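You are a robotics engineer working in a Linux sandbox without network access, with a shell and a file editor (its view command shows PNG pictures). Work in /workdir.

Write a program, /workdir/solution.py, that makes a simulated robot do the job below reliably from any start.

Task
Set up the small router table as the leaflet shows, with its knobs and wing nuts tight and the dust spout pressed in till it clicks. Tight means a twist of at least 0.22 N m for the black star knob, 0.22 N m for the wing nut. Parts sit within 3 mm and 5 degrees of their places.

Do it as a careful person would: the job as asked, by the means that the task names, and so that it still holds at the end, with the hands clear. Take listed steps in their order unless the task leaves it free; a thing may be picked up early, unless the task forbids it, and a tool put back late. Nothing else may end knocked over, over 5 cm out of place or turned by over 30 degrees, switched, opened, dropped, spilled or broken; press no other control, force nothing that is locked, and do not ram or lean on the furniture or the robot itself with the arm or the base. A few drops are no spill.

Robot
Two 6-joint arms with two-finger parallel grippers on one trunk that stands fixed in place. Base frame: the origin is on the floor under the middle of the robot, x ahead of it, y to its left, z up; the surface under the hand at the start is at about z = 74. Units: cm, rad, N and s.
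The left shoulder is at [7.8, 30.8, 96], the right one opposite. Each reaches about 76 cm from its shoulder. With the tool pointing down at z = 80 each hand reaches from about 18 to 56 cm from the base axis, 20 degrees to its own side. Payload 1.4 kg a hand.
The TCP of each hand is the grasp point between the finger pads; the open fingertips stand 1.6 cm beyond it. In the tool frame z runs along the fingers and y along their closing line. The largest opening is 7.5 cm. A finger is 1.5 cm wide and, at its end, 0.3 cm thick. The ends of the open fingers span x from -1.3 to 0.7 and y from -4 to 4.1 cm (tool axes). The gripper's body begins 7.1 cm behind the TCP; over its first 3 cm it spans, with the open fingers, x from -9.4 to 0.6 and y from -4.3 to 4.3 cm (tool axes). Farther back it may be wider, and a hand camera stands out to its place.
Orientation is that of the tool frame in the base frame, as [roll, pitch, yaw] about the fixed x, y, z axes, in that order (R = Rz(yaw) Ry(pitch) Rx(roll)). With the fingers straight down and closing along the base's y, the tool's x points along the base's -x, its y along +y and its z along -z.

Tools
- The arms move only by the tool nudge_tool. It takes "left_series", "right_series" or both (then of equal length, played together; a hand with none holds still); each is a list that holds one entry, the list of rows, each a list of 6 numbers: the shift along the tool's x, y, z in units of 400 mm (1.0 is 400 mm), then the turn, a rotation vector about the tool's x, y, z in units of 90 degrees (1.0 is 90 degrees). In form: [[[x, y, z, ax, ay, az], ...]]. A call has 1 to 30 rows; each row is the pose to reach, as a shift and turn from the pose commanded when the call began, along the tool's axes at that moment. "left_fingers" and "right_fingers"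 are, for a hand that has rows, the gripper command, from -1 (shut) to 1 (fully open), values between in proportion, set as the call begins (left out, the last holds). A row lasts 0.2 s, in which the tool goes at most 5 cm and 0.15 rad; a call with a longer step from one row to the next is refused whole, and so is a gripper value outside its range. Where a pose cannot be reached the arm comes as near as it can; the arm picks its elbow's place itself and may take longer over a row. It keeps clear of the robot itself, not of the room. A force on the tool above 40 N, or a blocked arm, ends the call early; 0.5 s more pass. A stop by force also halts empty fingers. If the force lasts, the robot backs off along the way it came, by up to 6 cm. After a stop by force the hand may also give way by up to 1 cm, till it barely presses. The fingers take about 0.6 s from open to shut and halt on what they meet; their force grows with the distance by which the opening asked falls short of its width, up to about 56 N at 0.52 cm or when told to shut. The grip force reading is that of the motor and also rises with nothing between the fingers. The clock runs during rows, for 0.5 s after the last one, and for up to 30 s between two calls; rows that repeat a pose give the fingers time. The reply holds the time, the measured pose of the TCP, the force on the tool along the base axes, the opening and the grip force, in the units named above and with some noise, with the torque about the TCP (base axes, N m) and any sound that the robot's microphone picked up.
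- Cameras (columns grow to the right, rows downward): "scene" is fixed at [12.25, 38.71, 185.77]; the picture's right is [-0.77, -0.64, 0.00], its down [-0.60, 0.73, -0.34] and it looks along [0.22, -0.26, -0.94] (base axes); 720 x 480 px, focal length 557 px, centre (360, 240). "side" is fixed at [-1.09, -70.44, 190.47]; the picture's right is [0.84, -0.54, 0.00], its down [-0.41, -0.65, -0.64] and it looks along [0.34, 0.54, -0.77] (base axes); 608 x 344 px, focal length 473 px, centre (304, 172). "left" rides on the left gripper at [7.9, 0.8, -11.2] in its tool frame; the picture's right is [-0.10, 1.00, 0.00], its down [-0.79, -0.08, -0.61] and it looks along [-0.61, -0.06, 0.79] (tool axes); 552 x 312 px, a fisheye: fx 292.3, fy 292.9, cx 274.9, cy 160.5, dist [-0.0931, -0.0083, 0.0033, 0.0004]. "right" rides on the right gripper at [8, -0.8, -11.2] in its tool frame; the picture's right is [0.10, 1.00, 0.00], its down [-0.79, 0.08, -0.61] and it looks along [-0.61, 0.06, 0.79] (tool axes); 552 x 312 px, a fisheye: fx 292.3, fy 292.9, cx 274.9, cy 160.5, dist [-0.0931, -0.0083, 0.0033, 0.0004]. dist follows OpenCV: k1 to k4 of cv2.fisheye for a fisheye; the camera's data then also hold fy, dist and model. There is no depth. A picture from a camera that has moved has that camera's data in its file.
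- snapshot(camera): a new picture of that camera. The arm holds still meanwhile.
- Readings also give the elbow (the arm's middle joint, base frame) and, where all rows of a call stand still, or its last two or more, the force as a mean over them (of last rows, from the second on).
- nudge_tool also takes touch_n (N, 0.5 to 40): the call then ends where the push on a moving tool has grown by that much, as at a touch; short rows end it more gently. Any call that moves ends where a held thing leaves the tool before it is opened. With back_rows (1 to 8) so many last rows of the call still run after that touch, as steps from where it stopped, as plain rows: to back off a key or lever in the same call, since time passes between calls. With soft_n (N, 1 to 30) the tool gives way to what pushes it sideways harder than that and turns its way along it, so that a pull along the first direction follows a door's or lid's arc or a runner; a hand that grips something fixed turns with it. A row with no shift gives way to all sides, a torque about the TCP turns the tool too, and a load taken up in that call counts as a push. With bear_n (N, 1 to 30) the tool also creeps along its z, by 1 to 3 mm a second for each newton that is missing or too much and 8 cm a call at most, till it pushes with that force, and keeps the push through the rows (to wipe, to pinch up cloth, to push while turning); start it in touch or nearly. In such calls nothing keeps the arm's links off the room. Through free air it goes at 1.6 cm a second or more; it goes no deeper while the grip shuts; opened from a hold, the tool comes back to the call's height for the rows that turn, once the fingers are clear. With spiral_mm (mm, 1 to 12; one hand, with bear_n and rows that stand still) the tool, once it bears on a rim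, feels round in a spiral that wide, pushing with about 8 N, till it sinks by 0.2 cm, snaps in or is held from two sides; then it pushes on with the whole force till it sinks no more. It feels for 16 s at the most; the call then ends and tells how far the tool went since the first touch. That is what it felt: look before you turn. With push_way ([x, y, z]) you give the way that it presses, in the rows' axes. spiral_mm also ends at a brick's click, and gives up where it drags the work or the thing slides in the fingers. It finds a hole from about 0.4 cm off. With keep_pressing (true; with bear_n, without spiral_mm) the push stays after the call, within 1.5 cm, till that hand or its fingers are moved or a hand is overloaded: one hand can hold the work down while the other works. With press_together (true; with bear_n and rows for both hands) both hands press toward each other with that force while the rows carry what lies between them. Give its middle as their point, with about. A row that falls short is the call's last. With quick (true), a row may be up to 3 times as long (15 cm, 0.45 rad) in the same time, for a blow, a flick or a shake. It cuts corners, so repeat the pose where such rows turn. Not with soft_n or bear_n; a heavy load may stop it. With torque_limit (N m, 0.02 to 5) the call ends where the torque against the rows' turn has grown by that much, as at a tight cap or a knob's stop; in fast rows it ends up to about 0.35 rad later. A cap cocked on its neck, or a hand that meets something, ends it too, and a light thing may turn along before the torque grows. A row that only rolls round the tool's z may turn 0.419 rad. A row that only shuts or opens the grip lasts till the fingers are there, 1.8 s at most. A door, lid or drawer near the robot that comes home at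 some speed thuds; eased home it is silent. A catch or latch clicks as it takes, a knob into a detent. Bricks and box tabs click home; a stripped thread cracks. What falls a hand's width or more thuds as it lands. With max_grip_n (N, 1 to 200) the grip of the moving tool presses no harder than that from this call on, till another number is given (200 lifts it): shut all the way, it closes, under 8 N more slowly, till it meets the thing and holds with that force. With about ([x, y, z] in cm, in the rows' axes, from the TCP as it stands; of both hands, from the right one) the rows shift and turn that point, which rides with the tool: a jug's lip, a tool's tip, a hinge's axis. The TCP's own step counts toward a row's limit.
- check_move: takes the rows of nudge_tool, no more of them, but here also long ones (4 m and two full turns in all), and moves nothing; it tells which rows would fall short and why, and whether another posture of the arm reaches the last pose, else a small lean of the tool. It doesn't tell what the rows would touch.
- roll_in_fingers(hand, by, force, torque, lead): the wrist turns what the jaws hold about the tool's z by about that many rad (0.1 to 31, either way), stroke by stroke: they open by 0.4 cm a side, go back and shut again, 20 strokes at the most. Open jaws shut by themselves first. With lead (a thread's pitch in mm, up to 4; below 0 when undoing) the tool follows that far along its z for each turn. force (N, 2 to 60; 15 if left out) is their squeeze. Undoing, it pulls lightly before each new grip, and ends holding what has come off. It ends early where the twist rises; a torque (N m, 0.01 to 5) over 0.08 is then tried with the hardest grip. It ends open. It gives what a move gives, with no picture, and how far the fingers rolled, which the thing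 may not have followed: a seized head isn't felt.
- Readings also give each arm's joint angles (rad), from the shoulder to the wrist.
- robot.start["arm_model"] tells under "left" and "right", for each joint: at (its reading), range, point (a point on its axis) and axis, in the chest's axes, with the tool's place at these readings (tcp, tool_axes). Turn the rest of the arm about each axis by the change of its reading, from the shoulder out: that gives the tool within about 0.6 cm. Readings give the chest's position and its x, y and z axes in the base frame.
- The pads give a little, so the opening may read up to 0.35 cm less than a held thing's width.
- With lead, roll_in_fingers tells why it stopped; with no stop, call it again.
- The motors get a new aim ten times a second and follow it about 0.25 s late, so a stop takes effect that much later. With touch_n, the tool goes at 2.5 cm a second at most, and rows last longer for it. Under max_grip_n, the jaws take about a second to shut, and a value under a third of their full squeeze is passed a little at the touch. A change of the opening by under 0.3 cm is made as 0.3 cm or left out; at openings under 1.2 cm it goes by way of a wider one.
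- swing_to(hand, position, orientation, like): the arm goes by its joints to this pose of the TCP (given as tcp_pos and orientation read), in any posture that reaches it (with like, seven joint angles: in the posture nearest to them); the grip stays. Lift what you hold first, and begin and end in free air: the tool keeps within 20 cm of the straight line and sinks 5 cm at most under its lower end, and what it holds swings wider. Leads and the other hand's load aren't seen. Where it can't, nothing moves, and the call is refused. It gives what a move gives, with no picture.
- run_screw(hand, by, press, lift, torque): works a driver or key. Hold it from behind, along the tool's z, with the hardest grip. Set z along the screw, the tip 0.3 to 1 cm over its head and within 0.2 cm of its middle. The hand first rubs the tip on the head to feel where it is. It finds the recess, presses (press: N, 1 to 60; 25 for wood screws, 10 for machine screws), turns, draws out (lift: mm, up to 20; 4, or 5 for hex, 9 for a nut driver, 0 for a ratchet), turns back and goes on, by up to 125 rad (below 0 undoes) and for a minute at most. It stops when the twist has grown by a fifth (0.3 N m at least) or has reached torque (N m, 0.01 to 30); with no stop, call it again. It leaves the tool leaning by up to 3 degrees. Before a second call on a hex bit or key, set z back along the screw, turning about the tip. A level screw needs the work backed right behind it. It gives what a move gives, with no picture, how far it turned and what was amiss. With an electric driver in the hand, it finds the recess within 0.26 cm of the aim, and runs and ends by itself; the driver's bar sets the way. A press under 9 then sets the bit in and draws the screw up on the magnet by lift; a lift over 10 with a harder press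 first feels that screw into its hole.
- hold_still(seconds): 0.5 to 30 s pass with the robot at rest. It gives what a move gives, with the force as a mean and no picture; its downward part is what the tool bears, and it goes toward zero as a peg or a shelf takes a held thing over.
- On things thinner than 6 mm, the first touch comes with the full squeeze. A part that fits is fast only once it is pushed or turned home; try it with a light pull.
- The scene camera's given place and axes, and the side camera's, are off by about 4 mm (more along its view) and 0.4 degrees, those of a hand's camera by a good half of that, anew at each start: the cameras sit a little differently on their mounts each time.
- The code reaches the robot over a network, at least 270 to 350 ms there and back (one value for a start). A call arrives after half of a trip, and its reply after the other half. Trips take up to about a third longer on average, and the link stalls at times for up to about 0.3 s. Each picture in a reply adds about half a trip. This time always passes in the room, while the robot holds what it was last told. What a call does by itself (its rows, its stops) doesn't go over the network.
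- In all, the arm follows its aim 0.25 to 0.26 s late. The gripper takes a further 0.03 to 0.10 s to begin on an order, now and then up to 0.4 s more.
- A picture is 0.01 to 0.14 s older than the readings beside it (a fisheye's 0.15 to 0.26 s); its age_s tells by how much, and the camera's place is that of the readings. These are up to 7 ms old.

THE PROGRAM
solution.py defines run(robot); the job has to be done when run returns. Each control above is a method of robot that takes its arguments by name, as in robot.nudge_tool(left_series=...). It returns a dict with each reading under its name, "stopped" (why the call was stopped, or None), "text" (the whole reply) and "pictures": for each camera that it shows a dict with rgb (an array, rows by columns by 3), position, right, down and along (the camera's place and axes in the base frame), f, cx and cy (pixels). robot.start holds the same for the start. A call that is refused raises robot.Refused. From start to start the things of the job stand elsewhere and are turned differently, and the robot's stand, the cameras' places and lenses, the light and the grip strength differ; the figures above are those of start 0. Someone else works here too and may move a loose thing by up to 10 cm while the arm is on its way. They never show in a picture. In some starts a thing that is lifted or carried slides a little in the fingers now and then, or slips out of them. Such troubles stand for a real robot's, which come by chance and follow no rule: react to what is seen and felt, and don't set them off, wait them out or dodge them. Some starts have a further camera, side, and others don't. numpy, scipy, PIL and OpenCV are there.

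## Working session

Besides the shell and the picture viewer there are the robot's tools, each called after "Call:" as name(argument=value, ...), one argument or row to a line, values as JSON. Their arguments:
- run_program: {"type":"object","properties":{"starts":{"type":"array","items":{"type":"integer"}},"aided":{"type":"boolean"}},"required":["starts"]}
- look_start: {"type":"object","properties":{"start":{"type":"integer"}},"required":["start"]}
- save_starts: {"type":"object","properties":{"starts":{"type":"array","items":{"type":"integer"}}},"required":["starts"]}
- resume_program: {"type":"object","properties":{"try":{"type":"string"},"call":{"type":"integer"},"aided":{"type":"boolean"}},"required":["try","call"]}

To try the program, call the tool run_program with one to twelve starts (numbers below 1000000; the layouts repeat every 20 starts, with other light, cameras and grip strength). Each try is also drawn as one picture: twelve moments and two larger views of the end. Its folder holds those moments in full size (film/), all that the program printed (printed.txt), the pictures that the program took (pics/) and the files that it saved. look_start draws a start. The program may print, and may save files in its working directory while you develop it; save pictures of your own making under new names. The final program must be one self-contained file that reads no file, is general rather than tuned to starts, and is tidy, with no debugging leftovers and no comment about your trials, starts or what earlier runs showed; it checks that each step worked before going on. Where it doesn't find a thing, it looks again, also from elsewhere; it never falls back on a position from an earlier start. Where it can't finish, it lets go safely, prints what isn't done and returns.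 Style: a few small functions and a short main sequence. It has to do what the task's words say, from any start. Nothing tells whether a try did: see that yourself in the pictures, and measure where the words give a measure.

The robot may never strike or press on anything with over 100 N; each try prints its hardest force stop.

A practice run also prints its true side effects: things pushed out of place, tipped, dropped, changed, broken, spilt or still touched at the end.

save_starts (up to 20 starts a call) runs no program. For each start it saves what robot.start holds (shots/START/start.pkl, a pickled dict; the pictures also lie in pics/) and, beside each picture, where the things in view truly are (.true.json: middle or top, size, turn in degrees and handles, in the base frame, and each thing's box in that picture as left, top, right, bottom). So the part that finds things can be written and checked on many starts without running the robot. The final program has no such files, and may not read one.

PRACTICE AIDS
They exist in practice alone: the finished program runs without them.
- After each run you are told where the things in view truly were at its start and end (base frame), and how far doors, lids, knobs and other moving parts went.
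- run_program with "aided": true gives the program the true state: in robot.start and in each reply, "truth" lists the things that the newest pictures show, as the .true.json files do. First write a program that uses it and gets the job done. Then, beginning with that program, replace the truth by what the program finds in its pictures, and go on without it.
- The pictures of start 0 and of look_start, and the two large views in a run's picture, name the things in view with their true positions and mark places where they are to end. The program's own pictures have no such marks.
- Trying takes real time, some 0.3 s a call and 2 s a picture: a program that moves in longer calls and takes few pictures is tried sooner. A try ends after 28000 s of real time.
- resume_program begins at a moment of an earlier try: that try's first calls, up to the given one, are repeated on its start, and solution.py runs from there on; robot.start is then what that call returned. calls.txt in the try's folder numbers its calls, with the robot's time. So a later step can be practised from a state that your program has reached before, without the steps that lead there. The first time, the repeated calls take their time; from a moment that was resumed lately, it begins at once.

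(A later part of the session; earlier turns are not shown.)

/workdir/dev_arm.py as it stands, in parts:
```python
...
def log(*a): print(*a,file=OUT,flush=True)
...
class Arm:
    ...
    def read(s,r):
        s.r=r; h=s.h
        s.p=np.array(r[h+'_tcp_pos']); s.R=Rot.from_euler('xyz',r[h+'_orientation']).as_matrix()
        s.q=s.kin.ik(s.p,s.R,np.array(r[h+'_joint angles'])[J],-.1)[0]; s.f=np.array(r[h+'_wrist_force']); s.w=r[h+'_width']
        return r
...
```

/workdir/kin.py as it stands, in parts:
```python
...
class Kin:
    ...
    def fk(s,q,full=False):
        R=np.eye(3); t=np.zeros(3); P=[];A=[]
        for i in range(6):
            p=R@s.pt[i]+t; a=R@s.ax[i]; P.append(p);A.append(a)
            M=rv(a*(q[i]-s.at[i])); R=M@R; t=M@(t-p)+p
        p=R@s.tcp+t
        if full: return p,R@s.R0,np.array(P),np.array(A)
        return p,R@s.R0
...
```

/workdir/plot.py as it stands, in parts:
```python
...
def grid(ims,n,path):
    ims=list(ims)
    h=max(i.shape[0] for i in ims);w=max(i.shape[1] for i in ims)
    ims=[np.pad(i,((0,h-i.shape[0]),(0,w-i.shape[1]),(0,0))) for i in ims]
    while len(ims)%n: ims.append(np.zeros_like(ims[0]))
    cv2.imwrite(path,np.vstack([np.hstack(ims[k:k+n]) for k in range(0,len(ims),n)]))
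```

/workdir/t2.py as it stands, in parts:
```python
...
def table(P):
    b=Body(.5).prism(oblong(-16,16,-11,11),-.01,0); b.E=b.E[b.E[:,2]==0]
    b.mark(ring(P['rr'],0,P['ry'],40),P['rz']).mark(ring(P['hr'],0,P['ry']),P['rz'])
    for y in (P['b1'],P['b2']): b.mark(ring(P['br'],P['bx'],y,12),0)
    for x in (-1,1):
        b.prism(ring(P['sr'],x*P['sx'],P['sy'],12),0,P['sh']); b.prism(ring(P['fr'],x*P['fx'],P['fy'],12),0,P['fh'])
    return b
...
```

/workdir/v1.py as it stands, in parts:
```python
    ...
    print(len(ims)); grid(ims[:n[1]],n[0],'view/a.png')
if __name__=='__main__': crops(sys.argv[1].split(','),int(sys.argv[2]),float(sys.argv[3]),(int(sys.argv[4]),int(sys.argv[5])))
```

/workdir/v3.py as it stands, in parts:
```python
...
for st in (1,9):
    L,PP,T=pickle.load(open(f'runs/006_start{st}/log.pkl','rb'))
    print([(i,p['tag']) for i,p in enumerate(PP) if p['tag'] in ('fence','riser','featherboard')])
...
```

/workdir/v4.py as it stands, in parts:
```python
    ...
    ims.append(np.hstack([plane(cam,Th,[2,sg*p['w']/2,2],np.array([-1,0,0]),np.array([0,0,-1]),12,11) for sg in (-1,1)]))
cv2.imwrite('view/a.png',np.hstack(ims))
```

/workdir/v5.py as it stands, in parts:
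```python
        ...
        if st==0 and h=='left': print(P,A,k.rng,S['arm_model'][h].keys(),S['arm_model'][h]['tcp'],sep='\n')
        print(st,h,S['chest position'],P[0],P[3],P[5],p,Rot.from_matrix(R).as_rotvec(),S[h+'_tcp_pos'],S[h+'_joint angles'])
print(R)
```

```bash
mkdir -p /workdir/src && cd /workdir && cat > src/a_geo.py <<'E'
"""Sets up the small router table. Units are cm, rad and N; a pose is a 4 x 4 matrix."""
import cv2
import numpy as np
from numpy import pi
from numpy.linalg import inv, norm
from scipy.optimize import least_squares
from scipy.spatial import ConvexHull
from scipy.spatial.transform import Rotation

BENCH, TOP = 74.0, 82.2  # heights of the bench and of the router table's top
X, Y, Z = np.eye(3)


# ---------------------------------------------------------------- poses

def shift(x=0, y=0, z=0):
    T = np.tile(np.eye(4), np.broadcast(x, y, z).shape + (1, 1))
    T[..., 0, 3], T[..., 1, 3], T[..., 2, 3] = x, y, z
    return T


def turn(axis, angle=1.0):
    v = np.asarray(angle, float)[..., None] * axis
    T = np.tile(np.eye(4), v.shape[:-1] + (1, 1))
    T[..., :3, :3] = Rotation.from_rotvec(v.reshape(-1, 3)).as_matrix().reshape(v.shape + (3,))
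    return T


def pose(position, rotation):
    T = shift(*position)
    T[:3, :3] = rotation.as_matrix()
    return T


def at(T, points):
    return np.asarray(points, float) @ T[..., :3, :3].swapaxes(-1, -2) + (T[..., None, :3, 3] if T.ndim > 2 else T[:3, 3])


def moved(T, step):
    """T shifted by step[:3] and turned about its own origin by step[3:]."""
    return shift(*(T[:3, 3] + step[:3])) @ turn(step[3:]) @ shift(*-T[:3, 3]) @ T


def between(A, B):
    return np.r_[B[:3, 3] - A[:3, 3], Rotation.from_matrix(B[:3, :3] @ A[:3, :3].T).as_rotvec()]


def unit(v):
    return v / (norm(v, axis=-1, keepdims=True) + 1e-12)


def ring(r, x=0, y=0, n=20):
    a = np.arange(n) * 2 * pi / n
    return np.c_[x + r * np.cos(a), y + r * np.sin(a)]


def oblong(x0, x1, y0, y1):
    return np.array([[x0, y0], [x1, y0], [x1, y1], [x0, y1]], float)


DOWN = turn(Y, pi)
E
cat > src/b_body.py <<'E'


# ---------------------------------------------------------------- shapes

class Body:
    """A shape: its edges (place, tangent, the normals of both faces, rounded or not) and its convex solids."""

    def __init__(self, step):
        self.step, self.edges, self.solids, self.corners = step, np.zeros((0, 13)), [], []

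    def edge(self, a, b, n1, n2, T, rounded=False):
        n = max(1, round(norm(b - a) / self.step))
        places = at(T, a + (b - a) * ((np.arange(n) + .5) / n)[:, None])
        rest = np.r_[(np.array([unit(b - a), n1, n2]) @ T[:3, :3].T).ravel(), rounded]
        self.edges = np.vstack([self.edges, np.c_[places, np.tile(rest, (n, 1))]])

    def solid(self, points):
        self.solids.append(np.unique(ConvexHull(points).equations.round(5), axis=0))
        self.corners.append(np.array(points, float))
        return self

    def prism(self, outline, z0, z1, T=np.eye(4)):
        A = np.c_[outline, np.zeros(len(outline))]
        B = np.roll(A, -1, 0)
        normals = unit(np.cross(B - A, Z))
        for a, b, n, before in zip(A, B, normals, np.roll(normals, 1, 0)):
            self.edge(a + Z * z1, b + Z * z1, Z, n, T)
            self.edge(a + Z * z0, b + Z * z0, -Z, n, T)
            self.edge(a + Z * z0, a + Z * z1, n, before, T, n @ before > .8)
        return self.solid(at(T, np.vstack([A + Z * z0, A + Z * z1])))

    def mark(self, outline, z, facing=Z):
        A = np.c_[outline, np.full(len(outline), z)]
        for a, b in zip(A, np.roll(A, -1, 0)):
            self.edge(a, b, facing, facing, np.eye(4))
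        return self

    def hides(self, eye, points, slack):
        """Which points lie in or behind the shape, shrunk by slack, as seen from eye."""
        hidden = np.zeros(len(points), bool)
        for planes in self.solids:
            rate = (points - eye) @ planes[:, :3].T + 1e-9
            t = -(planes[:, :3] @ eye + planes[:, 3] + slack) / rate
            hidden |= np.where(rate < 0, t, 0).max(1) < np.where(rate > 0, t, 1).min(1).clip(None, 1)
        return hidden
E
cat > models_dev.py <<'E'
def m_table(P):
    b=Body(.5).mark(oblong(-16,16,-11,11),0).mark(ring(P['rr'],0,P['ry'],40),0).mark(ring(P['hr'],0,P['ry']),0)
    for y in (P['b1'],P['b2']): b.mark(ring(P['br'],P['bx'],y,12),0)
    for x in (-1,1):
        b.prism(ring(P['sr'],x*P['sx'],P['sy'],12),0,P['sh']); b.prism(ring(P['fr'],x*P['fx'],P['fy'],12),0,P['fh'])
    return b
def m_fence(P):
    b=Body(.5).prism(oblong(-P['bl'],P['bl'],P['w1'],4.7),0,P['bt']).prism(oblong(-15,15,-4.7,P['w1']),0,4.8).prism(oblong(-P['bx'],P['bx'],P['w1'],P['by']),P['bt'],P['bh'])
    b.mark(ring(P['pr'],0,P['py']),P['bh'])
    for x in (-1,1): b.mark(ring(P['hr'],x*P['hx'],P['hy'],12),P['bt']).mark(ring(P['gr'],x*P['gx'],P['gy'],12),4.8)
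    return b
def m_riser(P):
    b=Body(.4).prism(oblong(-5.5,5.5,-P['w'],P['w']),0,1.2)
    for x in (-1,1): b.mark(ring(P['hr'],x*P['hx'],P['hy'],12),1.2)
    return b
def m_featherboard(P):
    b=Body(.4).prism(oblong(-5.5,5.5,-2.8,P['y1']),0,1.2)
    b.edges=b.edges[np.abs(b.edges[:,1]-P['y1'])>.01]
    b.edge(np.array([P['t0'],P['ty'],1.2]),np.array([P['t1'],P['ty'],1.2]),Z,Y,np.eye(4))
    for x in (-1,1): b.mark(ring(P['hr'],x*P['hx'],P['hy'],12),1.2)
    return b
def m_washer(P): return Body(.3).prism(ring(P['r']),0,.8).mark(ring(P['hr'],n=12),.8)
def m_knob(P):
    a=np.arange(36)*pi/18; r=P['r']-P['a']*np.cos(6*a)+P['b']*np.cos(12*a)
    b=Body(.3).prism(np.c_[r*np.cos(a),r*np.sin(a)],P['z0'],P['z1']); b.solids=[]; b.solid(np.vstack([np.c_[ring(P['r']-P['a']),np.full(20,z)] for z in (P['z0'],P['z1'])]))
    return b.prism(ring(P['br']),0,P['z0'])
def m_block(P):
    b=Body(.3).prism(oblong(-P['x'],P['x'],-2.4,2.4),P['z'],3.6)
    for y in (-1,1): b.prism(ring(P['r'],0,y*P['y'],12),0,P['z'])
    return b
def m_spout(P):
    b=Body(.3).prism(ring(P['r0']),0,P['z0']).prism(ring(P['r1']),P['z0'],P['z1']).prism(ring(P['r2']),P['z1'],5.2)
    return b
def m_guard(P):
    c=P['c']; y=P['y2']
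    out=np.array([[P['sx'],P['y1']],[-P['sx'],P['y1']]]+[[-P['sx']+c-c*np.cos(a),y+c-c*np.sin(a)] for a in np.linspace(0,pi/2,5)]+[[P['sx']-c+c*np.sin(a),y+c-c*np.cos(a)] for a in np.linspace(0,pi/2,5)])
    b=Body(.3).prism(oblong(-3.5,3.5,P['y1'],2),P['z0'],3.6).prism(out,P['s0'],P['s1'])
    for x in (-1,1): b.prism(ring(.25,x*2.5,(2+P['y1'])/2,12),0,P['z0'])
    return b
def m_nut(P):
    b=Body(.2).prism(ring(P['r'],n=12),0,P['h'])
    w=np.array([[P['x%d'%i],P['z%d'%i]] for i in range(6)])
    for k in (0,pi): b.prism(w,-P['t'],P['t'],turn(Z,k)@turn(X,pi/2))
    return b
PAR=dict(table=dict(rr=2.575,ry=.4,hr=1.25,b1=-1.8,b2=-4.6,br=.38,bx=-12.5,sx=11,sy=7.15,sh=2.6,sr=.4,fx=3.5,fy=-7.68,fh=3.,fr=.25),
 fence=dict(bl=14.9,w1=-3.4,bt=1.2,bx=3,by=2.6,bh=3.6,pr=1.4,py=-.4,hr=.42,hx=11,hy=1.9,gr=.3,gx=2.5,gy=-4.05),
 riser=dict(w=1.8,hr=.35,hx=3.5,hy=0), featherboard=dict(y1=.2,t0=-4,t1=4,ty=2.8,hr=.35,hx=3.5,hy=-1.3),
 washer=dict(r=1.2,hr=.45), knob=dict(r=1.92,a=.16,b=.02,z0=1.3,z1=2.55,br=.85), block=dict(x=1.4,z=1.,r=.33,y=1.4),
 spout=dict(r0=1.35,z0=1.1,r1=2.,z1=1.6,r2=1.7), guard=dict(c=1.3,y2=-2,y1=.8,sx=3.1,z0=1.,s0=1.,s1=1.3),
 nut=dict(r=.62,h=.95,t=.13,x0=.55,z0=.3,x1=1.2,z1=.5,x2=1.8,z2=1.8,x3=1.45,z3=2.2,x4=.85,z4=1.6,x5=.55,z5=.95))
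E
cat > src/c_cam.py <<'E'


# ---------------------------------------------------------------- pictures

class View:
    """A picture, its lens and the camera's pose T (right, down, along)."""

    def __init__(self, picture):
        axes = np.array([picture['right'], picture['down'], picture['along']]).T
        self.T = pose(picture['position'], Rotation.from_matrix(axes))
        self.f = np.array([picture['f'], picture.get('fy', picture['f'])])
        self.c, self.k = np.array([picture['cx'], picture['cy']]), picture.get('dist')
        self.rgb = cv2.GaussianBlur(picture['rgb'].astype('f4'), (0, 0), .7)
        v, u = np.indices(self.rgb.shape[:2])
        self.free = (np.hypot(u - self.c[0], v - self.c[1]) < .92 * self.f[0]) | (self.k is None)

    def bend(self, a):
        return a * np.polyval([*self.k[::-1], 1], a * a)

    def pixel(self, points):
        v = (points - self.T[:3, 3]) @ self.T[:3, :3]
        r = norm(v[..., :2], axis=-1, keepdims=True) + 1e-9
        a = np.arctan2(r, v[..., 2:]).clip(0, 1.5)
        return v[..., :2] / r * (np.tan(a) if self.k is None else self.bend(a)) * self.f + self.c

    def shows(self, points):
        return sample(self.free.astype('u1'), self.pixel(points), cv2.INTER_NEAREST) > 0

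    def edges(self, body, T, others):
        """The body's edges that can be seen here, past the other (body, pose) pairs."""
        eye, E = at(inv(T), self.T[:3, 3]), body.edges
        sight = unit(eye - E[:, :3])
        low, high = np.sort([(E[:, 6:9] * sight).sum(1), (E[:, 9:12] * sight).sum(1)], 0)
        E = E[np.where(E[:, 12], (low < 0) & (high > 0), (high > .12) & ((low < 0) | (low > .12)))]
        E = E[self.shows(at(T, E[:, :3])) & ~body.hides(eye, E[:, :3], .04)]
        for other, U in others:
            E = E[~other.hides(at(inv(U), self.T[:3, 3]), at(inv(U) @ T, E[:, :3]), -.12)]
        return E

    def across(self, E, T):
        """The edges' places, their pixels and the directions across them in the picture."""
        points = at(T, E[:, :3])
        uv = self.pixel(points)
        along = self.pixel(points + .01 * E[:, 3:6] @ T[:3, :3].T) - uv
        return points, uv, unit(along[:, ::-1] * [1, -1])


def sample(image, uv, how=cv2.INTER_LINEAR):
    flat = uv.reshape(-1, 2).astype('f4')
    padded = np.resize(flat, (len(flat) // 999 + 1, 999, 2))
    out = cv2.remap(image, padded, None, how).reshape(-1, *image.shape[2:])
    return out[:len(flat)].reshape(uv.shape[:-1] + image.shape[2:])


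def edge_offsets(view, uv, across, reach):
    """How many pixels across each predicted edge the nearest real one lies, and how clear that is."""
    t = np.arange(-round(5 * reach) - 3, round(5 * reach) + 4) / 2
    line = sample(view.rgb, uv[:, None] + t[:, None] * across[:, None])
    slope = norm(line[:, 2:] - line[:, :-2], axis=2)
    a, b, c, t = slope[:, :-2], slope[:, 1:-1], slope[:, 2:], t[2:-2]
    peak = np.arange(len(uv)), (np.sqrt(b) * (b >= a) * (b > c) * np.exp(-.5 * (t / reach) ** 2)).argmax(1)
    a, b, c = a[peak], b[peak], c[peak]
    fraction = ((a - c) / np.minimum(a - 2 * b + c, -1e-6)).clip(-1, 1) / 4
    return t[peak[1]] + fraction, (b / 12 - .35).clip(0, 1) * (b >= a) * (b > c)


def refine(view, body, T, trust, others=(), prior=None, reaches=(4, 3, 2, 1.5, 1, 1)):
    """Fits the body's edges to the picture. Gives the pose, the share of edges met and the fit's information."""
    prior = T if prior is None else prior
    for reach in reaches:
        E = view.edges(body, T, others)
        if len(E) < 8:
            return T, 0, trust
        points, uv, across = view.across(E, T)
        offset, clear = edge_offsets(view, uv, across, reach)
        A = np.stack([((view.pixel(points + .01 * e) - uv) * across).sum(1) / .01 for e in (X, Y, Z)], 1)
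        A, step = np.c_[A, np.cross(points - T[:3, 3], A)], np.zeros(6)
        for _ in range(4):
            weighted = A.T * clear / (1 + (2 * (offset - A @ step) / reach) ** 2) ** 2
            step = np.linalg.solve(weighted @ A + trust, weighted @ offset - trust @ between(prior, T))
        T = moved(T, step)
    return T, (clear * (abs(offset - A @ step) < .8)).mean(), weighted @ A + trust


def within(*spread):
    """The information of a pose that is known to within these shifts and turns."""
    return np.diag(1 / np.square(spread))


def jiggle(view, body, T, spread, others=()):
    """The pose near T whose edges meet most contrast; the turns are about the camera."""
    soft, rng, eye = cv2.GaussianBlur(view.rgb, (0, 0), 2), np.random.default_rng(0), view.T[:3, 3]
    E = view.edges(body, T, others)
    across = view.across(E, T)[2]
    for scale in (1, .5, .25):
        steps = rng.normal(size=(800, 6)) * spread * scale * (np.arange(800) > 0)[:, None]
        poses = shift(*(eye + steps[:, :3]).T) @ turn(steps[:, 3:]) @ shift(*-eye) @ T
        uv = view.pixel(at(poses, E[:, :3]))
        T = poses[np.minimum(norm(sample(soft, uv + 2 * across) - sample(soft, uv - 2 * across), axis=2), 80).sum(1).argmax()]
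    return T
E
cat > src/d_kin.py <<'E'


# ---------------------------------------------------------------- the arms

UPPER, FORE, KINK, WRIST = 26.4, 25.22, .2404, 7.39
TOOL = shift(4.4, 0, 16.63)
LOW, HIGH = np.array([-2.5, -1.5, .25, -1.53, -1.53, -2.05]), np.array([2.5, 2.05, 3.05, 1.53, 1.53, 2.05])
PLAY = np.array([1.5, 1.5, .7, 2, 2.2, 1.2]) / 1000


def links(q):
    """The frames of the shoulder, the elbow, the wrist and the hand, from the arm's foot."""
    q = np.moveaxis(q, -1, 0)
    shoulder = turn(Z, q[0]) @ shift(2, 0, 0) @ turn(Y, q[1])
    elbow = shoulder @ shift(z=UPPER) @ turn(Y, q[2] - KINK)
    wrist = elbow @ shift(z=FORE) @ turn(Y, q[3] + KINK)
    return shoulder, elbow, wrist, wrist @ shift(z=WRIST) @ turn(X, q[4]) @ turn(Z, q[5]) @ TOOL


def joints(T):
    """The joint angles that put the hand at T; beyond its reach the elbow's angle falls below KINK."""
    x, y, z = np.moveaxis((T @ inv(TOOL))[..., :3, 3], -1, 0)
    R = np.moveaxis(turn(Z, -np.arctan2(y, x)) @ T, (-2, -1), (0, 1))
    pitch = np.arctan2(R[0, 2], R[2, 2]) % (2 * pi)
    r, z = np.hypot(x, y) - 2 - WRIST * np.sin(pitch), z - WRIST * np.cos(pitch)
    cos = (r * r + z * z - UPPER ** 2 - FORE ** 2) / (2 * UPPER * FORE)
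    bend = np.arccos(cos.clip(-1, 1))
    shoulder = np.arctan2(r, z) - np.arctan2(FORE * np.sin(bend), UPPER + FORE * np.cos(bend))
    elbow = bend + KINK - (cos - 1).clip(0)
    return np.stack([np.arctan2(y, x), shoulder, elbow, pitch - shoulder - elbow,
                     -np.arcsin(R[1, 2].clip(-1, 1)), np.arctan2(R[1, 0], R[1, 1])], -1)


def gripper(width):
    """The fingers at this opening and the gripper's body, in the hand's frame."""
    sections = [(1.6, -1.2, .3), (-1, -2.3, .7), (-5, -6, 2.3), (-7.1, -9.4, 2.3)]  # z, back edge, thickness
    body = Body(1).solid([(x, y, z) for x in (-9.4, .9) for y in (-4.3, 4.3) for z in (-7.1, -10)])
    for side in (-1, 1):
        for pair in zip(sections, sections[1:]):
            body.solid([(x, side * (width / 2 + y), z) for z, back, thick in pair for x in (back, .75) for y in (0, thick)])
    return body
E
cat > lib.py <<'E'
import pickle,json,glob,sys
for _f in sorted(glob.glob('/workdir/src/*.py')): exec(compile(open(_f).read(),_f,'exec'))
from plot import panel,grid
np.set_printoptions(precision=2,suppress=True,linewidth=170)
def things(tr):
    T={}
    for t in (tr['things'] if isinstance(tr,dict) else tr): T.setdefault(t['name'].split()[-1],[]).append(t)
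    return T
def overlay(v,items,s=2,crop=None,gamma=1):
    im=cv2.resize((255*(v.rgb[:,:,::-1]/255)**gamma).astype('u1'),None,fx=s,fy=s,interpolation=cv2.INTER_CUBIC)
    m=cv2.resize(v.free.astype('u1'),None,fx=s,fy=s,interpolation=cv2.INTER_NEAREST)
    cv2.drawContours(im,cv2.findContours(m,cv2.RETR_LIST,cv2.CHAIN_APPROX_NONE)[0],-1,(0,200,255),1)
    for i,(b,T) in enumerate(items):
        E=v.edges(b,T,[x for k,x in enumerate(items) if k!=i])
        for u in v.pixel(at(T,E[:,:3])): cv2.circle(im,(int((u[0]+.5)*s*8),int((u[1]+.5)*s*8)),5,[(255,0,255),(255,255,0),(255,0,0),(0,0,255)][i%4],-1,cv2.LINE_AA,3)
    if crop is not None:
        c,r=crop; u=v.pixel(np.array(c,float)); im=cv2.getRectSubPix(im,(int(2*r*s),int(2*r*s)),(float(u[0]*s),float(u[1]*s)))
    return im
E
cat > t4.py <<'E'
exec(open('lib.py').read())
for st in (0,5,13):
  S=pickle.load(open(f'shots/{st}/start.pkl','rb'))
  for h,y in (('left',30),('right',-30)):
    T=shift(-6,-y,-96)@pose(S[h+'_tcp_pos'],Rotation.from_euler('xyz',S[h+'_orientation'])); q=joints(T)
    print(q.round(3).tolist(),S[h+'_joint angles'],between(links(q)[3],T))
print(joints(links(np.array([[.3,.8,1.2,.7,.5,-1.9],[.3,.8,1.2,1.5,-1.2,1.9]]))[3]))
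E
python3 t4.py
```

```text
[0.418, 0.122, 1.576, 1.459, -0.021, 0.401] [-0.419, 0.122, 0.0, 1.576, 1.459, 1.592, -0.401] [-0. -0. -0. -0.  0.  0.]
[0.194, 0.12, 1.565, 1.44, -0.012, 0.185] [0.194, 0.12, 0.0, 1.566, 1.44, 1.56, 0.185] [ 0.  0.  0. -0.  0. -0.]
[0.49, 0.114, 1.59, 1.444, -0.007, 0.476] [-0.489, 0.113, 0.0, 1.59, 1.443, 1.578, -0.475] [ 0.  0.  0. -0.  0. -0.]
[0.436, 0.091, 1.601, 1.436, -0.021, 0.422] [0.436, 0.093, 0.0, 1.599, 1.438, 1.55, 0.422] [-0. -0. -0. -0.  0.  0.]
[-0.167, 0.086, 1.606, 1.441, 0.02, -0.161] [0.168, 0.086, 0.0, 1.607, 1.44, 1.552, 0.162] [ 0. -0. -0.  0.  0.  0.]
[-0.407, 0.123, 1.582, 1.456, 0.016, -0.392] [-0.407, 0.122, 0.0, 1.581, 1.457, 1.587, -0.391] [-0.  0.  0.  0.  0. -0.]
[[ 0.3  0.8  1.2  0.7  0.5 -1.9]
 [ 0.3  0.8  1.2  1.5 -1.2  1.9]]
```

```bash
cd /workdir && cat > src/e_arm.py <<'E'


class Arm:
    """An arm, with what it has learnt about its own errors: joint offsets, foot shift and camera mount."""
    DOUBT = np.r_[[.04, .04, .04, .06, .04, .04], [1.5] * 3, [.2] * 3, [.005] * 3]

    def __init__(self, robot, name):
        self.robot, self.name = robot, name
        start = robot.start
        self.foot = shift(*np.add(start['chest position'], [*start['arm_model'][name]['point'][0][:2], 0]))
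        self.error, self.sightings, self.load = np.zeros(15), [], np.zeros(6)
        self.read(start)
        self.aim = self.q
        self.mount = inv(self.foot @ links(self.q)[3]) @ View(start['pictures'][name]).T

    def read(self, reply):
        T = pose(reply[self.name + '_tcp_pos'], Rotation.from_euler('xyz', reply[self.name + '_orientation']))
        self.q, self.width, self.reply = joints(inv(self.foot) @ T), reply[self.name + '_width'], reply

    def angles(self):
        return self.q - PLAY * np.tanh((self.aim - self.q) / .004)

    def hand(self, q=None, error=None):
        """Where the hand truly is."""
        q, error = self.angles() if q is None else q, self.error if error is None else error
        return shift(*error[6:9]) @ self.foot @ links(q + error[:6])[3]

    def camera(self, q=None, error=None):
        return self.hand(q, error) @ moved(self.mount, (self.error if error is None else error)[9:])

    def solve(self, T):
        return joints(inv(shift(*self.error[6:9]) @ self.foot) @ T) - self.error[:6]

    def view(self, picture):
        """The hand camera's picture with its true pose and with the gripper masked out."""
        view = View(picture)
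        view.T, mask = self.camera(), np.zeros(view.free.shape, 'u1')
        for corners in gripper(self.width).corners:
            outline = np.linspace(corners[:, None], corners, 5).reshape(-1, 3)
            cv2.fillConvexPoly(mask, cv2.convexHull(view.pixel(at(self.hand(), outline)).astype('i4')), 1)
        mask[-75:, 150:-130] = 1
        view.free &= cv2.dilate(mask, np.ones((7, 7))) == 0
        return view

    def learn(self, view, body, T):
        """Updates the arm's errors from a picture of a body whose true pose is T."""
        start = T if len(self.sightings) > 2 else jiggle(view, body, T, [.6] * 3 + [.04] * 3)
        seen, share, trust = refine(view, body, start, within(2, 2, 2, .2, .2, .2))
        if share < .7:
            return False
        weight = np.linalg.cholesky(inv(inv(trust) / 4 + inv(within(.04, .04, .04, .0015, .0015, .0015)))).T
        self.sightings.append((self.angles(), view.T, seen, weight, T))

        def misses(error):
            return np.r_[error / self.DOUBT, np.ravel([weight @ between(seen, camera @ inv(self.camera(q, error)) @ T)
                                                       for q, camera, seen, weight, T in self.sightings])]
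        self.error = least_squares(misses, self.error, loss='soft_l1', f_scale=2, x_scale=self.DOUBT).x
        return True
E
cat > t5.py <<'E'
exec(open('lib.py').read()); exec(open('models_dev.py').read())
import types,time
def qof(a,p): return joints(inv(a.foot)@pose(p['p'],Rotation.from_matrix(p['R'])))
exec(open('kin.py').read().replace('DOWN=','DOWN3='))
out={}; ims=[]
for st in (1,3,7,9):
    S=pickle.load(open(f'shots/{st}/start.pkl','rb')); _,PP,T=pickle.load(open(f'runs/006_start{st}/log.pkl','rb')); t=things(T)['table'][0]
    T0=shift(*t['centre'][:2],TOP)@turn(Z,np.radians(t['yaw'])); b=m_table(PAR['table'])
    A={h:Arm(types.SimpleNamespace(start=S),h) for h in ('left','right')}; K={h:Kin(S,h) for h in A}
    def setup(p):
        a=A[p['h']]; a.q=qof(a,p); cp,cR=K[p['h']].fk(p['cq']); a.aim=qof(a,dict(p=cp,R=cR)); a.width=7.5; return a
    for p in PP:
        if p['tag']=='table':
            a=setup(p); t0=time.time(); e0=a.hand(); ok=a.learn(a.view(p['pic']),b,T0); d=between(e0,a.hand())
            if st==1: print(st,p['h'],ok,d[:3]*10,d[3:]*1000,round(time.time()-t0,2))
    for h,a in A.items(): print(st,h,len(a.sightings),a.error[:6]*1000,a.error[6:12],a.error[12:]*1000)
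    for i,p in enumerate(PP):
        a=setup(p); v=a.view(p['pic']); out[st,i]=(p['tag'],v.T,np.packbits(v.free),p['h'])
        if i in (3,len(PP)-3): ims.append(overlay(v,[(b,T0)],1,gamma=.7))
pickle.dump(out,open('views6.pkl','wb')); grid(ims[:6],3,'view/a.png')
E
python3 t5.py
```

```text
1 left True [3.26 1.04 2.64] [-27.72 -30.59 -10.58] 0.15
1 left True [-3.3  -0.1  -0.68] [ 1.36  7.47 -1.51] 0.12
1 left True [-1.37 -1.24 -0.03] [-2.6   1.93 -1.35] 0.13
1 left True [-0.63 -1.9  -1.19] [ 0.03  2.76 -0.65] 0.07
1 left True [ 0.59 -0.76 -0.03] [1.87 1.35 0.61] 0.09
1 left True [ 0.1  -0.36  0.02] [ 0.96 -0.78  0.51] 0.1
1 left True [-0.02 -0.21 -6.25] [ 4.96 -0.7   0.79] 0.13
1 left True [-0.13 -0.05  0.35] [ 0.95 -0.22 -0.38] 0.11
1 left True [-0.05 -0.01 -1.03] [0.65 0.23 0.17] 0.17
1 left True [ 0.36 -0.07 -0.35] [ 0.08  0.03 -0.06] 0.13
1 left True [-0.96 -0.1  -0.68] [ 0.27  0.4  -0.08] 0.16
1 left True [ 0.49  0.09 -0.45] [-0.32 -0.09  0.29] 0.19
1 left True [-0.52  0.26  0.95] [-0.08 -0.18  0.28] 0.2
1 right True [ 3.33  7.01 -0.95] [ -9.48 -43.23  18.5 ] 0.12
1 right True [-0.67 -3.94 -1.53] [-2.36 -5.31 -0.99] 0.13
1 right True [-1.59  0.69 -0.19] [-1.51  4.27  1.87] 0.17
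1 left 13 [ 13.72   3.11  16.09 -40.01  22.11  26.35] [-0.54 -0.24  0.19 -0.14  0.25 -0.65] [ 1.65 -3.18 -1.34]
1 right 3 [  6.76 -56.79  81.74 -40.04  39.27 -23.26] [ 0.19  1.18 -0.67 -0.26  0.05  0.  ] [ 0.15 -0.58 -0.64]
3 left 10 [ -7.48   8.86 -21.85 -78.04  -4.14  -1.25] [-2.41  0.46  0.14 -0.09  0.11  0.11] [-6.41 -2.88 -0.9 ]
3 right 3 [ -6.72 -17.28  14.57 -24.5   37.27  60.48] [-1.3   0.87 -0.24  0.37  0.17 -0.04] [-2.03 -0.18 -0.58]
7 left 11 [ 6.48  0.58  8.97 40.2  19.55 -8.86] [ 1.16  0.15 -0.28  0.06  0.11 -0.16] [ 0.05 -2.73 -0.9 ]
7 right 3 [-18.87  48.19 -82.99  58.75  26.12  -4.92] [-0.62  0.86 -0.23 -0.33 -0.04  0.03] [-0.23  0.11  0.39]
9 left 12 [-3.09 -1.86 48.13 -4.28  9.16 -8.11] [ 1.36  0.29  0.71  0.23 -0.14 -0.41] [-0.92 -1.72  1.02]
9 right 3 [ 10.98 -54.55 132.94 -59.48  -6.6   -2.11] [ 1.22  0.37  0.74 -0.26  0.12  0.02] [-2.27 -2.54 -0.83]
```

View /workdir/view/a.png

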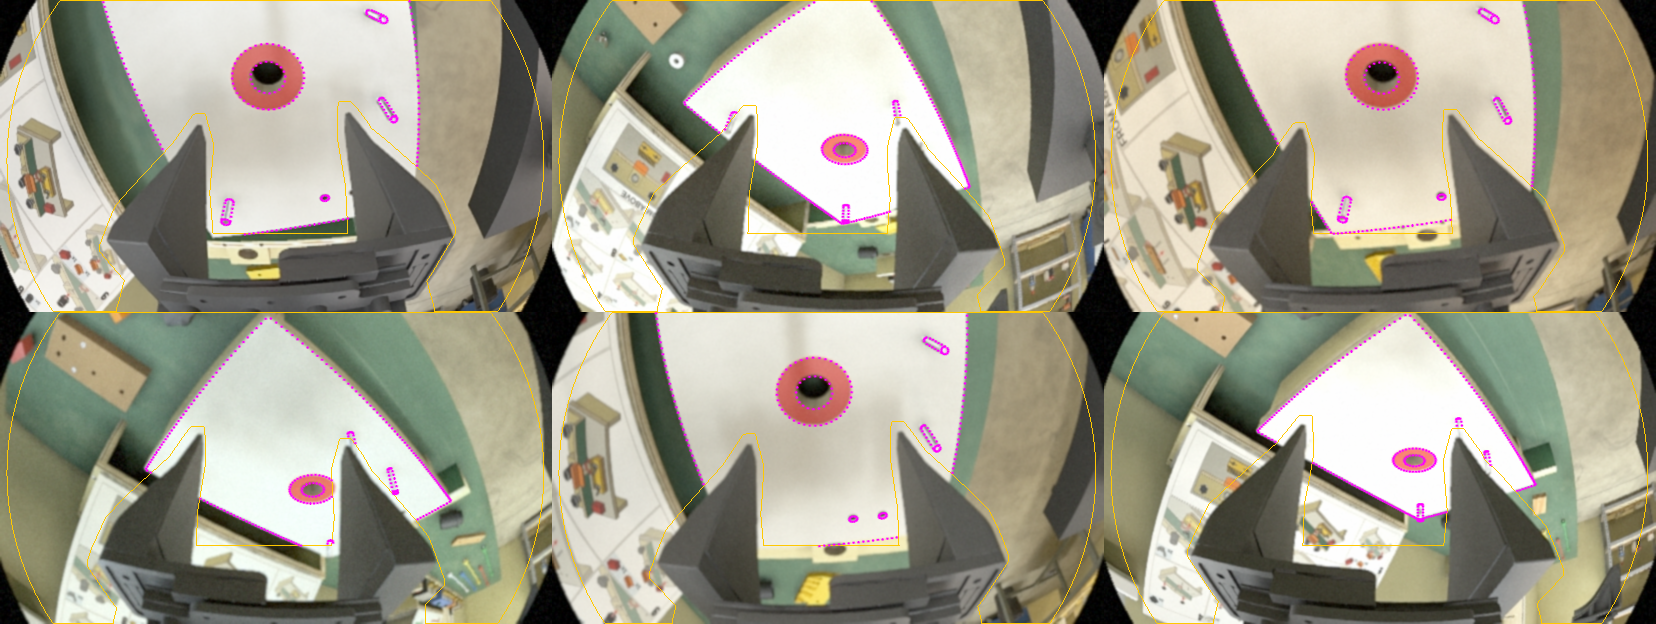

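```bash
cd /workdir && cat > ba.py <<'E'
exec(open('lib.py').read()); exec(open('models_dev.py').read())
def bundle(make,P,free,views,sigmas=(4,3,2,2,1.5,1,1),sdp=.15):
    P0=dict(P)
    for sigma in sigmas:
        b=make(P); dE=[]
        for k in free:
            b2=make({**P,k:P[k]+1e-4}); dE.append((b2.edges[:,:3]-b.edges[:,:3])/1e-4 if len(b2.edges)==len(b.edges) else 0*b.edges[:,:3])
        b.edges=np.c_[b.edges,np.arange(len(b.edges))]; rows=[]
        for v in views:
            cam,T=v['v'],v['T']; E=cam.edges(b,T,())
            if len(E)<8: rows.append(None); continue
            Xs,uv,n=cam.across(E,T); d,w=edge_offsets(cam,uv,n,sigma); idx=E[:,-1].astype(int)
            A=np.stack([((cam.pixel(Xs+.01*e)-uv)*n).sum(1)/.01 for e in np.eye(3)],1); A=np.c_[A,np.cross(Xs-T[:3,3],A)]
            B=np.stack([((dE[i][idx]@T[:3,:3].T)*A[:,:3]).sum(1) for i in range(len(free))],1); rows.append([A,B,d,w,np.zeros(6)])
        y=np.zeros(len(free))
        for it in range(4):
            S=np.eye(len(free))/sdp**2; g=S@np.array([P0[k]-P[k] for k in free]); keep=[]
            for v,r in zip(views,rows):
                if r is None: keep.append(None); continue
                A,B,d,w,x=r; u=w/(1+((d-A@x-B@y)/(.5*sigma))**2)**2; W=v['W']; e=between(v['T0'],v['T'])
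                Hi=inv((A.T*u)@A+W); AB=(A.T*u)@B; ga=A.T@(u*d)-W@e
                S+=(B.T*u)@B-AB.T@Hi@AB; g+=B.T@(u*d)-AB.T@Hi@ga; keep.append((Hi,AB,ga))
            y=np.linalg.solve(S,g)
            for r,k in zip(rows,keep):
                if r: r[4]=k[0]@(k[2]-k[1]@y)
        for i,k in enumerate(free): P[k]=P[k]+y[i]
        for v,r in zip(views,rows):
            if r is None: v['q']=0; continue
            v['T']=moved(v['T'],r[4]); res=r[2]-r[0]@r[4]-r[1]@y; v['q']=(r[3]*(np.abs(res)<.8)).mean()
    C=np.sqrt(np.diag(inv(S)))*.4
    print(' '.join(f'{k}={P[k]:.2f}({C[i]*10:.1f})' for i,k in enumerate(free)),'| q',np.round(np.mean([v['q'] for v in views]),3),len(views))
HEIGHT=dict(fence=4.8,riser=1.2,featherboard=1.2,washer=.8,knob=2.6,block=3.6,spout=5.2,guard=3.6,nut=2.2)
def true_poses(kind,t):
    tl=np.radians(t['tilt']); B=shift(*t['centre'])@turn(Z,np.radians(t['yaw']))
    if t['tilt']==0: return [B@shift(z=-HEIGHT[kind]/2)]
    out=[B@turn(ax,s*tl)@shift(z=-HEIGHT[kind]/2) for ax in ((X,) if kind in('guard','nut') else (Y,) if kind=='block' else (X,Y)) for s in (1,-1)]
    return out
def load(kind):
    V6=pickle.load(open('views6.pkl','rb')); out=[]; b=globals()['m_'+kind](PAR[kind])
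    for st in (1,3,7,9):
        _,PP,T=pickle.load(open(f'runs/006_start{st}/log.pkl','rb'))
        for i,p in enumerate(PP):
            if p['tag']!=kind or kind not in things(p['truth']): continue
            v=View(p['pic']); _,v.T,m,h=V6[st,i]; v.free=np.unpackbits(m)[:v.free.size].reshape(v.free.shape)>0
            t=min(things(p['truth'])[kind],key=lambda t:norm(t['centre']-p['p'])); best=None
            for k,T0 in enumerate(true_poses(kind,t)):
                if len(v.edges(b,T0,()))<25: continue
                T1=jiggle(v,b,T0,[.4,.4,.1,.003,.003,.003]); W=within(.5,.5,.25,.01,.01,.03)
                T1,q,H=refine(v,b,T1,W,prior=T0)
                if best is None or q>best['q']: best=dict(v=v,T=T1,T0=T0,W=W,q=q,k=k,id=(st,i),t=t)
            if best: out.append(best)
    return out
if __name__=='__main__':
    ims=[]
    for kind in sys.argv[1].split(','):
        V=load(kind); mk=globals()['m_'+kind]; P=PAR[kind]; print(kind,[(v['k'],round(v['q'],1)) for v in V] if V[0]['t']['tilt'] else '')
        for it in range(2): bundle(mk,P,list(P),V)
        E=np.array([between(v['T0'],v['T']) for v in V]); print('  err mean',E.mean(0)*[10,10,10,57,57,57],'sd',E.std(0)*[10,10,10,57,57,57])
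        r=int(sys.argv[2]); ims+=[overlay(v['v'],[(mk(P),v['T'])],200/r,(at(v['T'],[0,0,HEIGHT[kind]/2]),r),.7) for v in V[::max(1,len(V)//int(sys.argv[3]))][:int(sys.argv[3])]]
    grid(ims,4,'view/a.png')
E
python3 ba.py fence,featherboard,riser 140 4
```

```text
fence 
bl=14.96(0.1) w1=-3.26(0.0) bt=1.17(0.1) bx=2.98(0.0) by=2.68(0.0) bh=3.60(0.1) pr=1.47(0.0) py=-0.10(0.0) hr=0.39(0.0) hx=10.95(0.1) hy=1.89(0.1) gr=0.28(0.0) gx=2.49(0.0) gy=-3.97(0.0) | q 0.923 12
bl=14.97(0.1) w1=-3.26(0.0) bt=1.17(0.1) bx=2.98(0.0) by=2.68(0.0) bh=3.60(0.1) pr=1.47(0.0) py=-0.09(0.0) hr=0.39(0.0) hx=10.95(0.1) hy=1.89(0.1) gr=0.28(0.0) gx=2.49(0.0) gy=-3.97(0.0) | q 0.923 12
  err mean [-0.61  1.96  0.79  0.25  0.25 -0.06] sd [2.43 1.29 1.35 0.38 0.37 0.29]
featherboard 
y1=0.20(0.6) t0=-4.00(0.6) t1=4.00(0.6) ty=2.80(0.1) hr=0.34(0.0) hx=3.51(0.0) hy=-1.20(0.0) | q 0.757 12
y1=0.20(0.6) t0=-4.00(0.6) t1=4.00(0.6) ty=2.80(0.1) hr=0.34(0.0) hx=3.51(0.0) hy=-1.20(0.0) | q 0.756 12
  err mean [ 2.28  3.77  0.47  0.06 -0.01  0.08] sd [5.05 2.83 1.52 0.14 0.11 0.44]
riser 
w=1.80(0.0) hr=0.34(0.0) hx=3.52(0.0) hy=-0.00(0.0) | q 0.856 12
w=1.80(0.0) hr=0.34(0.0) hx=3.52(0.0) hy=-0.00(0.0) | q 0.858 12
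  err mean [-1.16  4.51  2.33  0.16  0.01 -0.32] sd [5.56 3.41 2.16 0.17 0.08 0.59]
```

View /workdir/view/a.png

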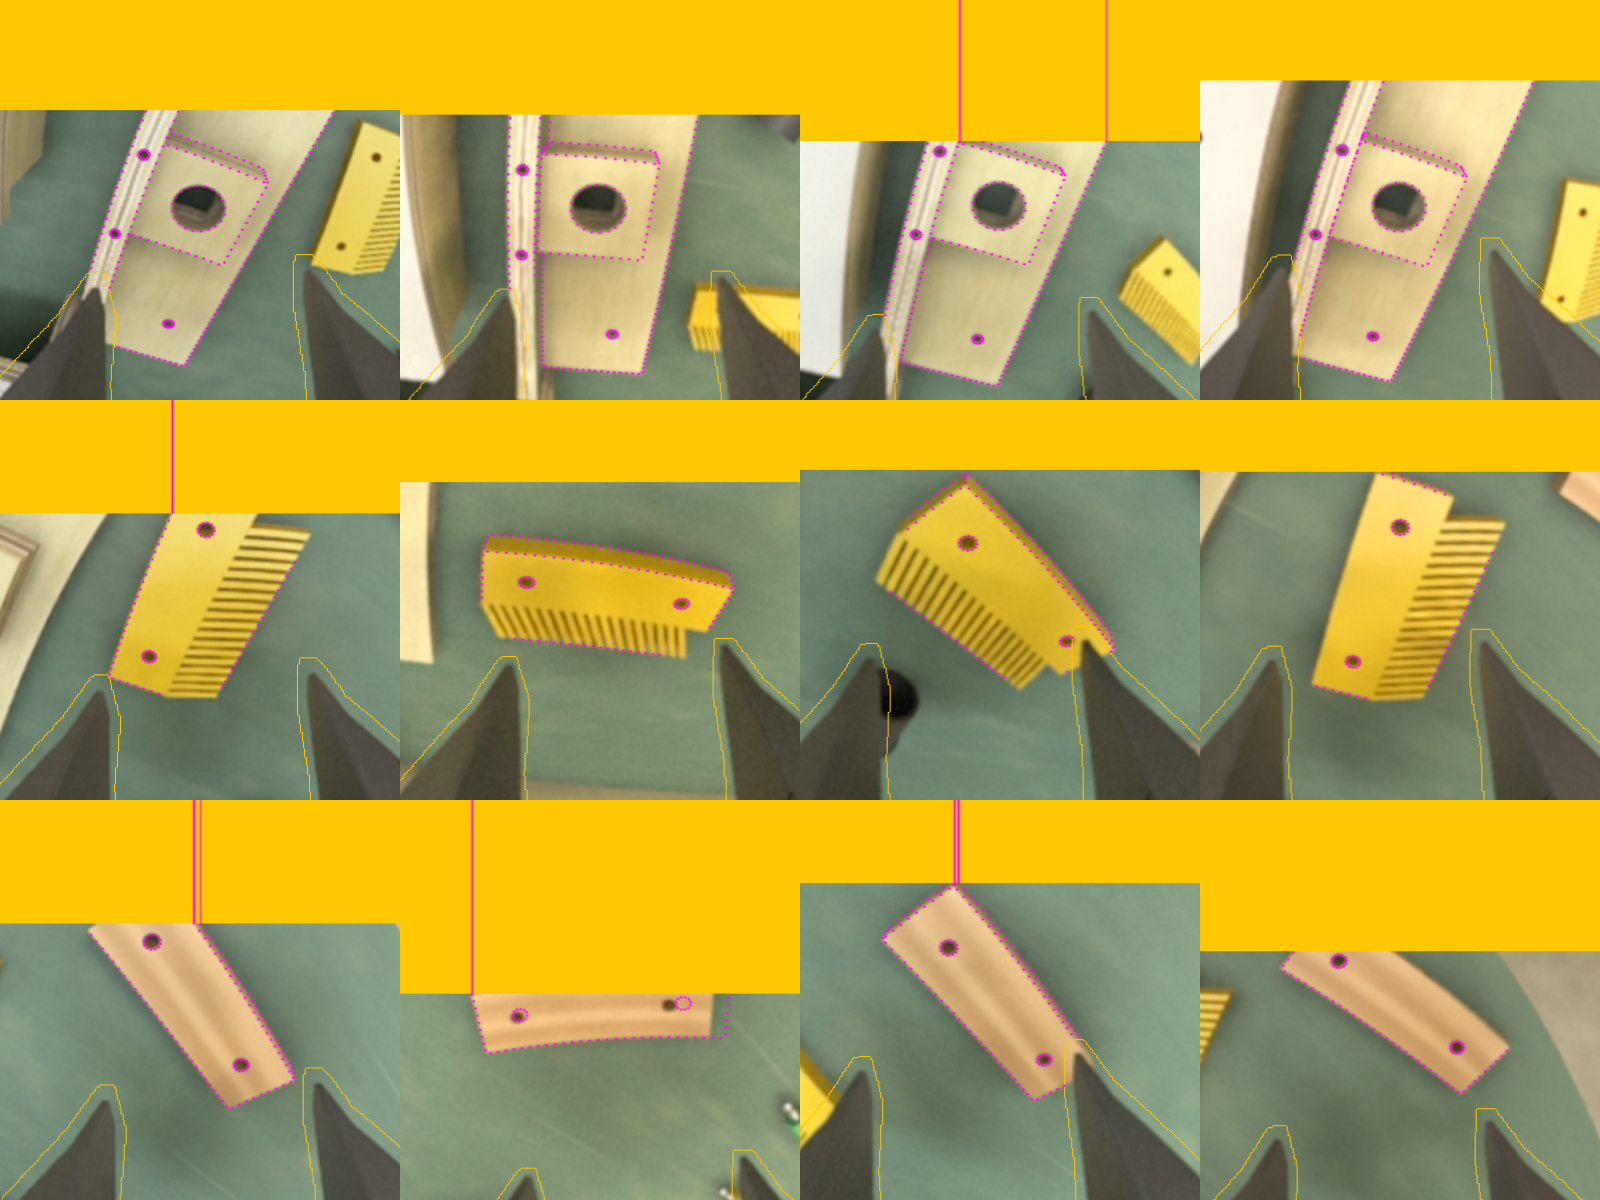

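```bash
cd /workdir && sed -i 's/    m=cv2.resize(v.free.astype(.u1.),None,fx=s,fy=s,interpolation=cv2.INTER_NEAREST)/    m=cv2.resize(v.free.astype("u1"),None,fx=s,fy=s,interpolation=cv2.INTER_NEAREST)/; s/    cv2.drawContours(im,\(.*\))$/    if crop is None: cv2.drawContours(im,\1)/' lib.py && sed -i "s/200\/r,(at/100\/r,(at/; s/grid(ims,4,/grid(ims,8,/" ba.py && python3 ba.py washer,knob,nut 42 8 && cp view/a.png view/b.png && python3 ba.py block,spout,guard 70 8 && python3 -c "
import cv2,numpy as np
a=cv2.imread('view/a.png');b=cv2.imread('view/b.png');w=min(a.shape[1],b.shape[1]);cv2.imwrite('view/a.png',np.vstack([b[:,:w],a[:,:w]]))"
```

```text
washer 
r=1.19(0.0) hr=0.43(0.0) | q 0.789 16
r=1.19(0.0) hr=0.43(0.0) | q 0.785 16
  err mean [-8.02 -0.   -0.95  0.   -0.02  0.01] sd [8.45 6.69 2.37 0.02 0.03 0.01]
knob 
r=1.92(0.0) a=0.19(0.0) b=0.01(0.0) z0=1.38(0.2) z1=2.31(0.2) br=0.92(0.2) | q 0.554 16
r=1.92(0.0) a=0.18(0.0) b=0.01(0.0) z0=1.35(0.2) z1=2.25(0.2) br=0.96(0.2) | q 0.548 16
  err mean [-5.98  0.83 -0.47 -0.01 -0.03  0.11] sd [5.7  4.12 2.14 0.03 0.04 0.29]
nut [(0, np.float32(0.5)), (0, np.float32(0.5)), (0, np.float32(0.5)), (0, np.float32(0.5)), (0, np.float32(0.5)), (0, np.float32(0.4)), (0, np.float32(0.4)), (0, np.float32(0.4)), (0, np.float32(0.5)), (0, np.float32(0.6)), (1, np.float32(0.2)), (0, np.float32(0.5)), (0, np.float32(0.5)), (0, np.float32(0.6)), (0, np.float32(0.4))]
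r=0.61(0.0) h=0.95(0.0) t=0.01(0.0) x0=0.63(0.1) z0=0.20(0.1) x1=1.25(0.1) z1=0.53(0.1) x2=2.05(0.1) z2=1.71(0.1) x3=1.32(0.1) z3=2.17(0.1) x4=0.94(0.3) z4=1.55(0.5) x5=0.63(0.1) z5=0.98(0.2) | q 0.638 15
r=0.61(0.0) h=0.95(0.0) t=0.01(0.0) x0=0.63(0.1) z0=0.20(0.1) x1=1.26(0.1) z1=0.53(0.1) x2=2.07(0.1) z2=1.76(0.1) x3=1.31(0.1) z3=2.15(0.1) x4=0.95(0.3) z4=1.55(0.5) x5=0.63(0.1) z5=1.00(0.2) | q 0.624 15
  err mean [-5.75  1.15 -0.61  0.02 -0.02 -0.16] sd [7.66 6.99 1.76 0.04 0.06 0.75]
block 
x=1.38(0.0) z=1.24(0.1) r=0.17(0.1) y=1.42(0.1) | q 0.767 15
x=1.38(0.0) z=1.24(0.1) r=0.12(0.1) y=1.38(0.1) | q 0.77 15
  err mean [-4.14 -2.4  -1.52 -0.05 -0.04  0.09] sd [5.73 5.27 2.27 0.13 0.09 0.33]
spout [(2, np.float32(0.4)), (2, np.float32(0.4)), (1, np.float32(0.2)), (2, np.float32(0.5)), (2, np.float32(0.5)), (2, np.float32(0.3)), (2, np.float32(0.4)), (2, np.float32(0.4)), (2, np.float32(0.5)), (2, np.float32(0.5)), (2, np.float32(0.4)), (2, np.float32(0.6))]
r0=1.45(0.1) z0=1.19(0.1) r1=2.02(0.0) z1=1.57(0.1) r2=1.71(0.0) | q 0.477 12
r0=1.45(0.1) z0=1.19(0.1) r1=2.02(0.0) z1=1.56(0.1) r2=1.71(0.0) | q 0.475 12
  err mean [3.58 3.72 0.85 0.02 0.04 0.01] sd [4.81 2.13 2.83 0.05 0.12 0.22]
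guard [(0, np.float32(0.8)), (0, np.float32(0.5)), (0, np.float32(0.5)), (0, np.float32(0.4)), (0, np.float32(0.6)), (0, np.float32(0.6)), (0, np.float32(0.5)), (0, np.float32(0.4)), (0, np.float32(0.8)), (0, np.float32(0.7)), (0, np.float32(0.5)), (0, np.float32(0.4)), (1, np.float32(0.5)), (1, np.float32(0.3)), (0, np.float32(0.3)), (0, np.float32(0.3))]
c=1.28(0.1) y2=-2.04(0.1) y1=0.64(0.0) sx=3.53(0.1) z0=1.30(0.1) s0=1.43(0.1) s1=1.45(0.1) | q 0.709 16
c=1.28(0.1) y2=-2.04(0.1) y1=0.64(0.0) sx=3.54(0.1) z0=1.32(0.1) s0=1.46(0.1) s1=1.47(0.1) | q 0.715 16
  err mean [-2.84  0.56 -1.07 -0.03 -0.02 -0.05] sd [6.11 3.2  2.3  0.2  0.26 0.55]
```

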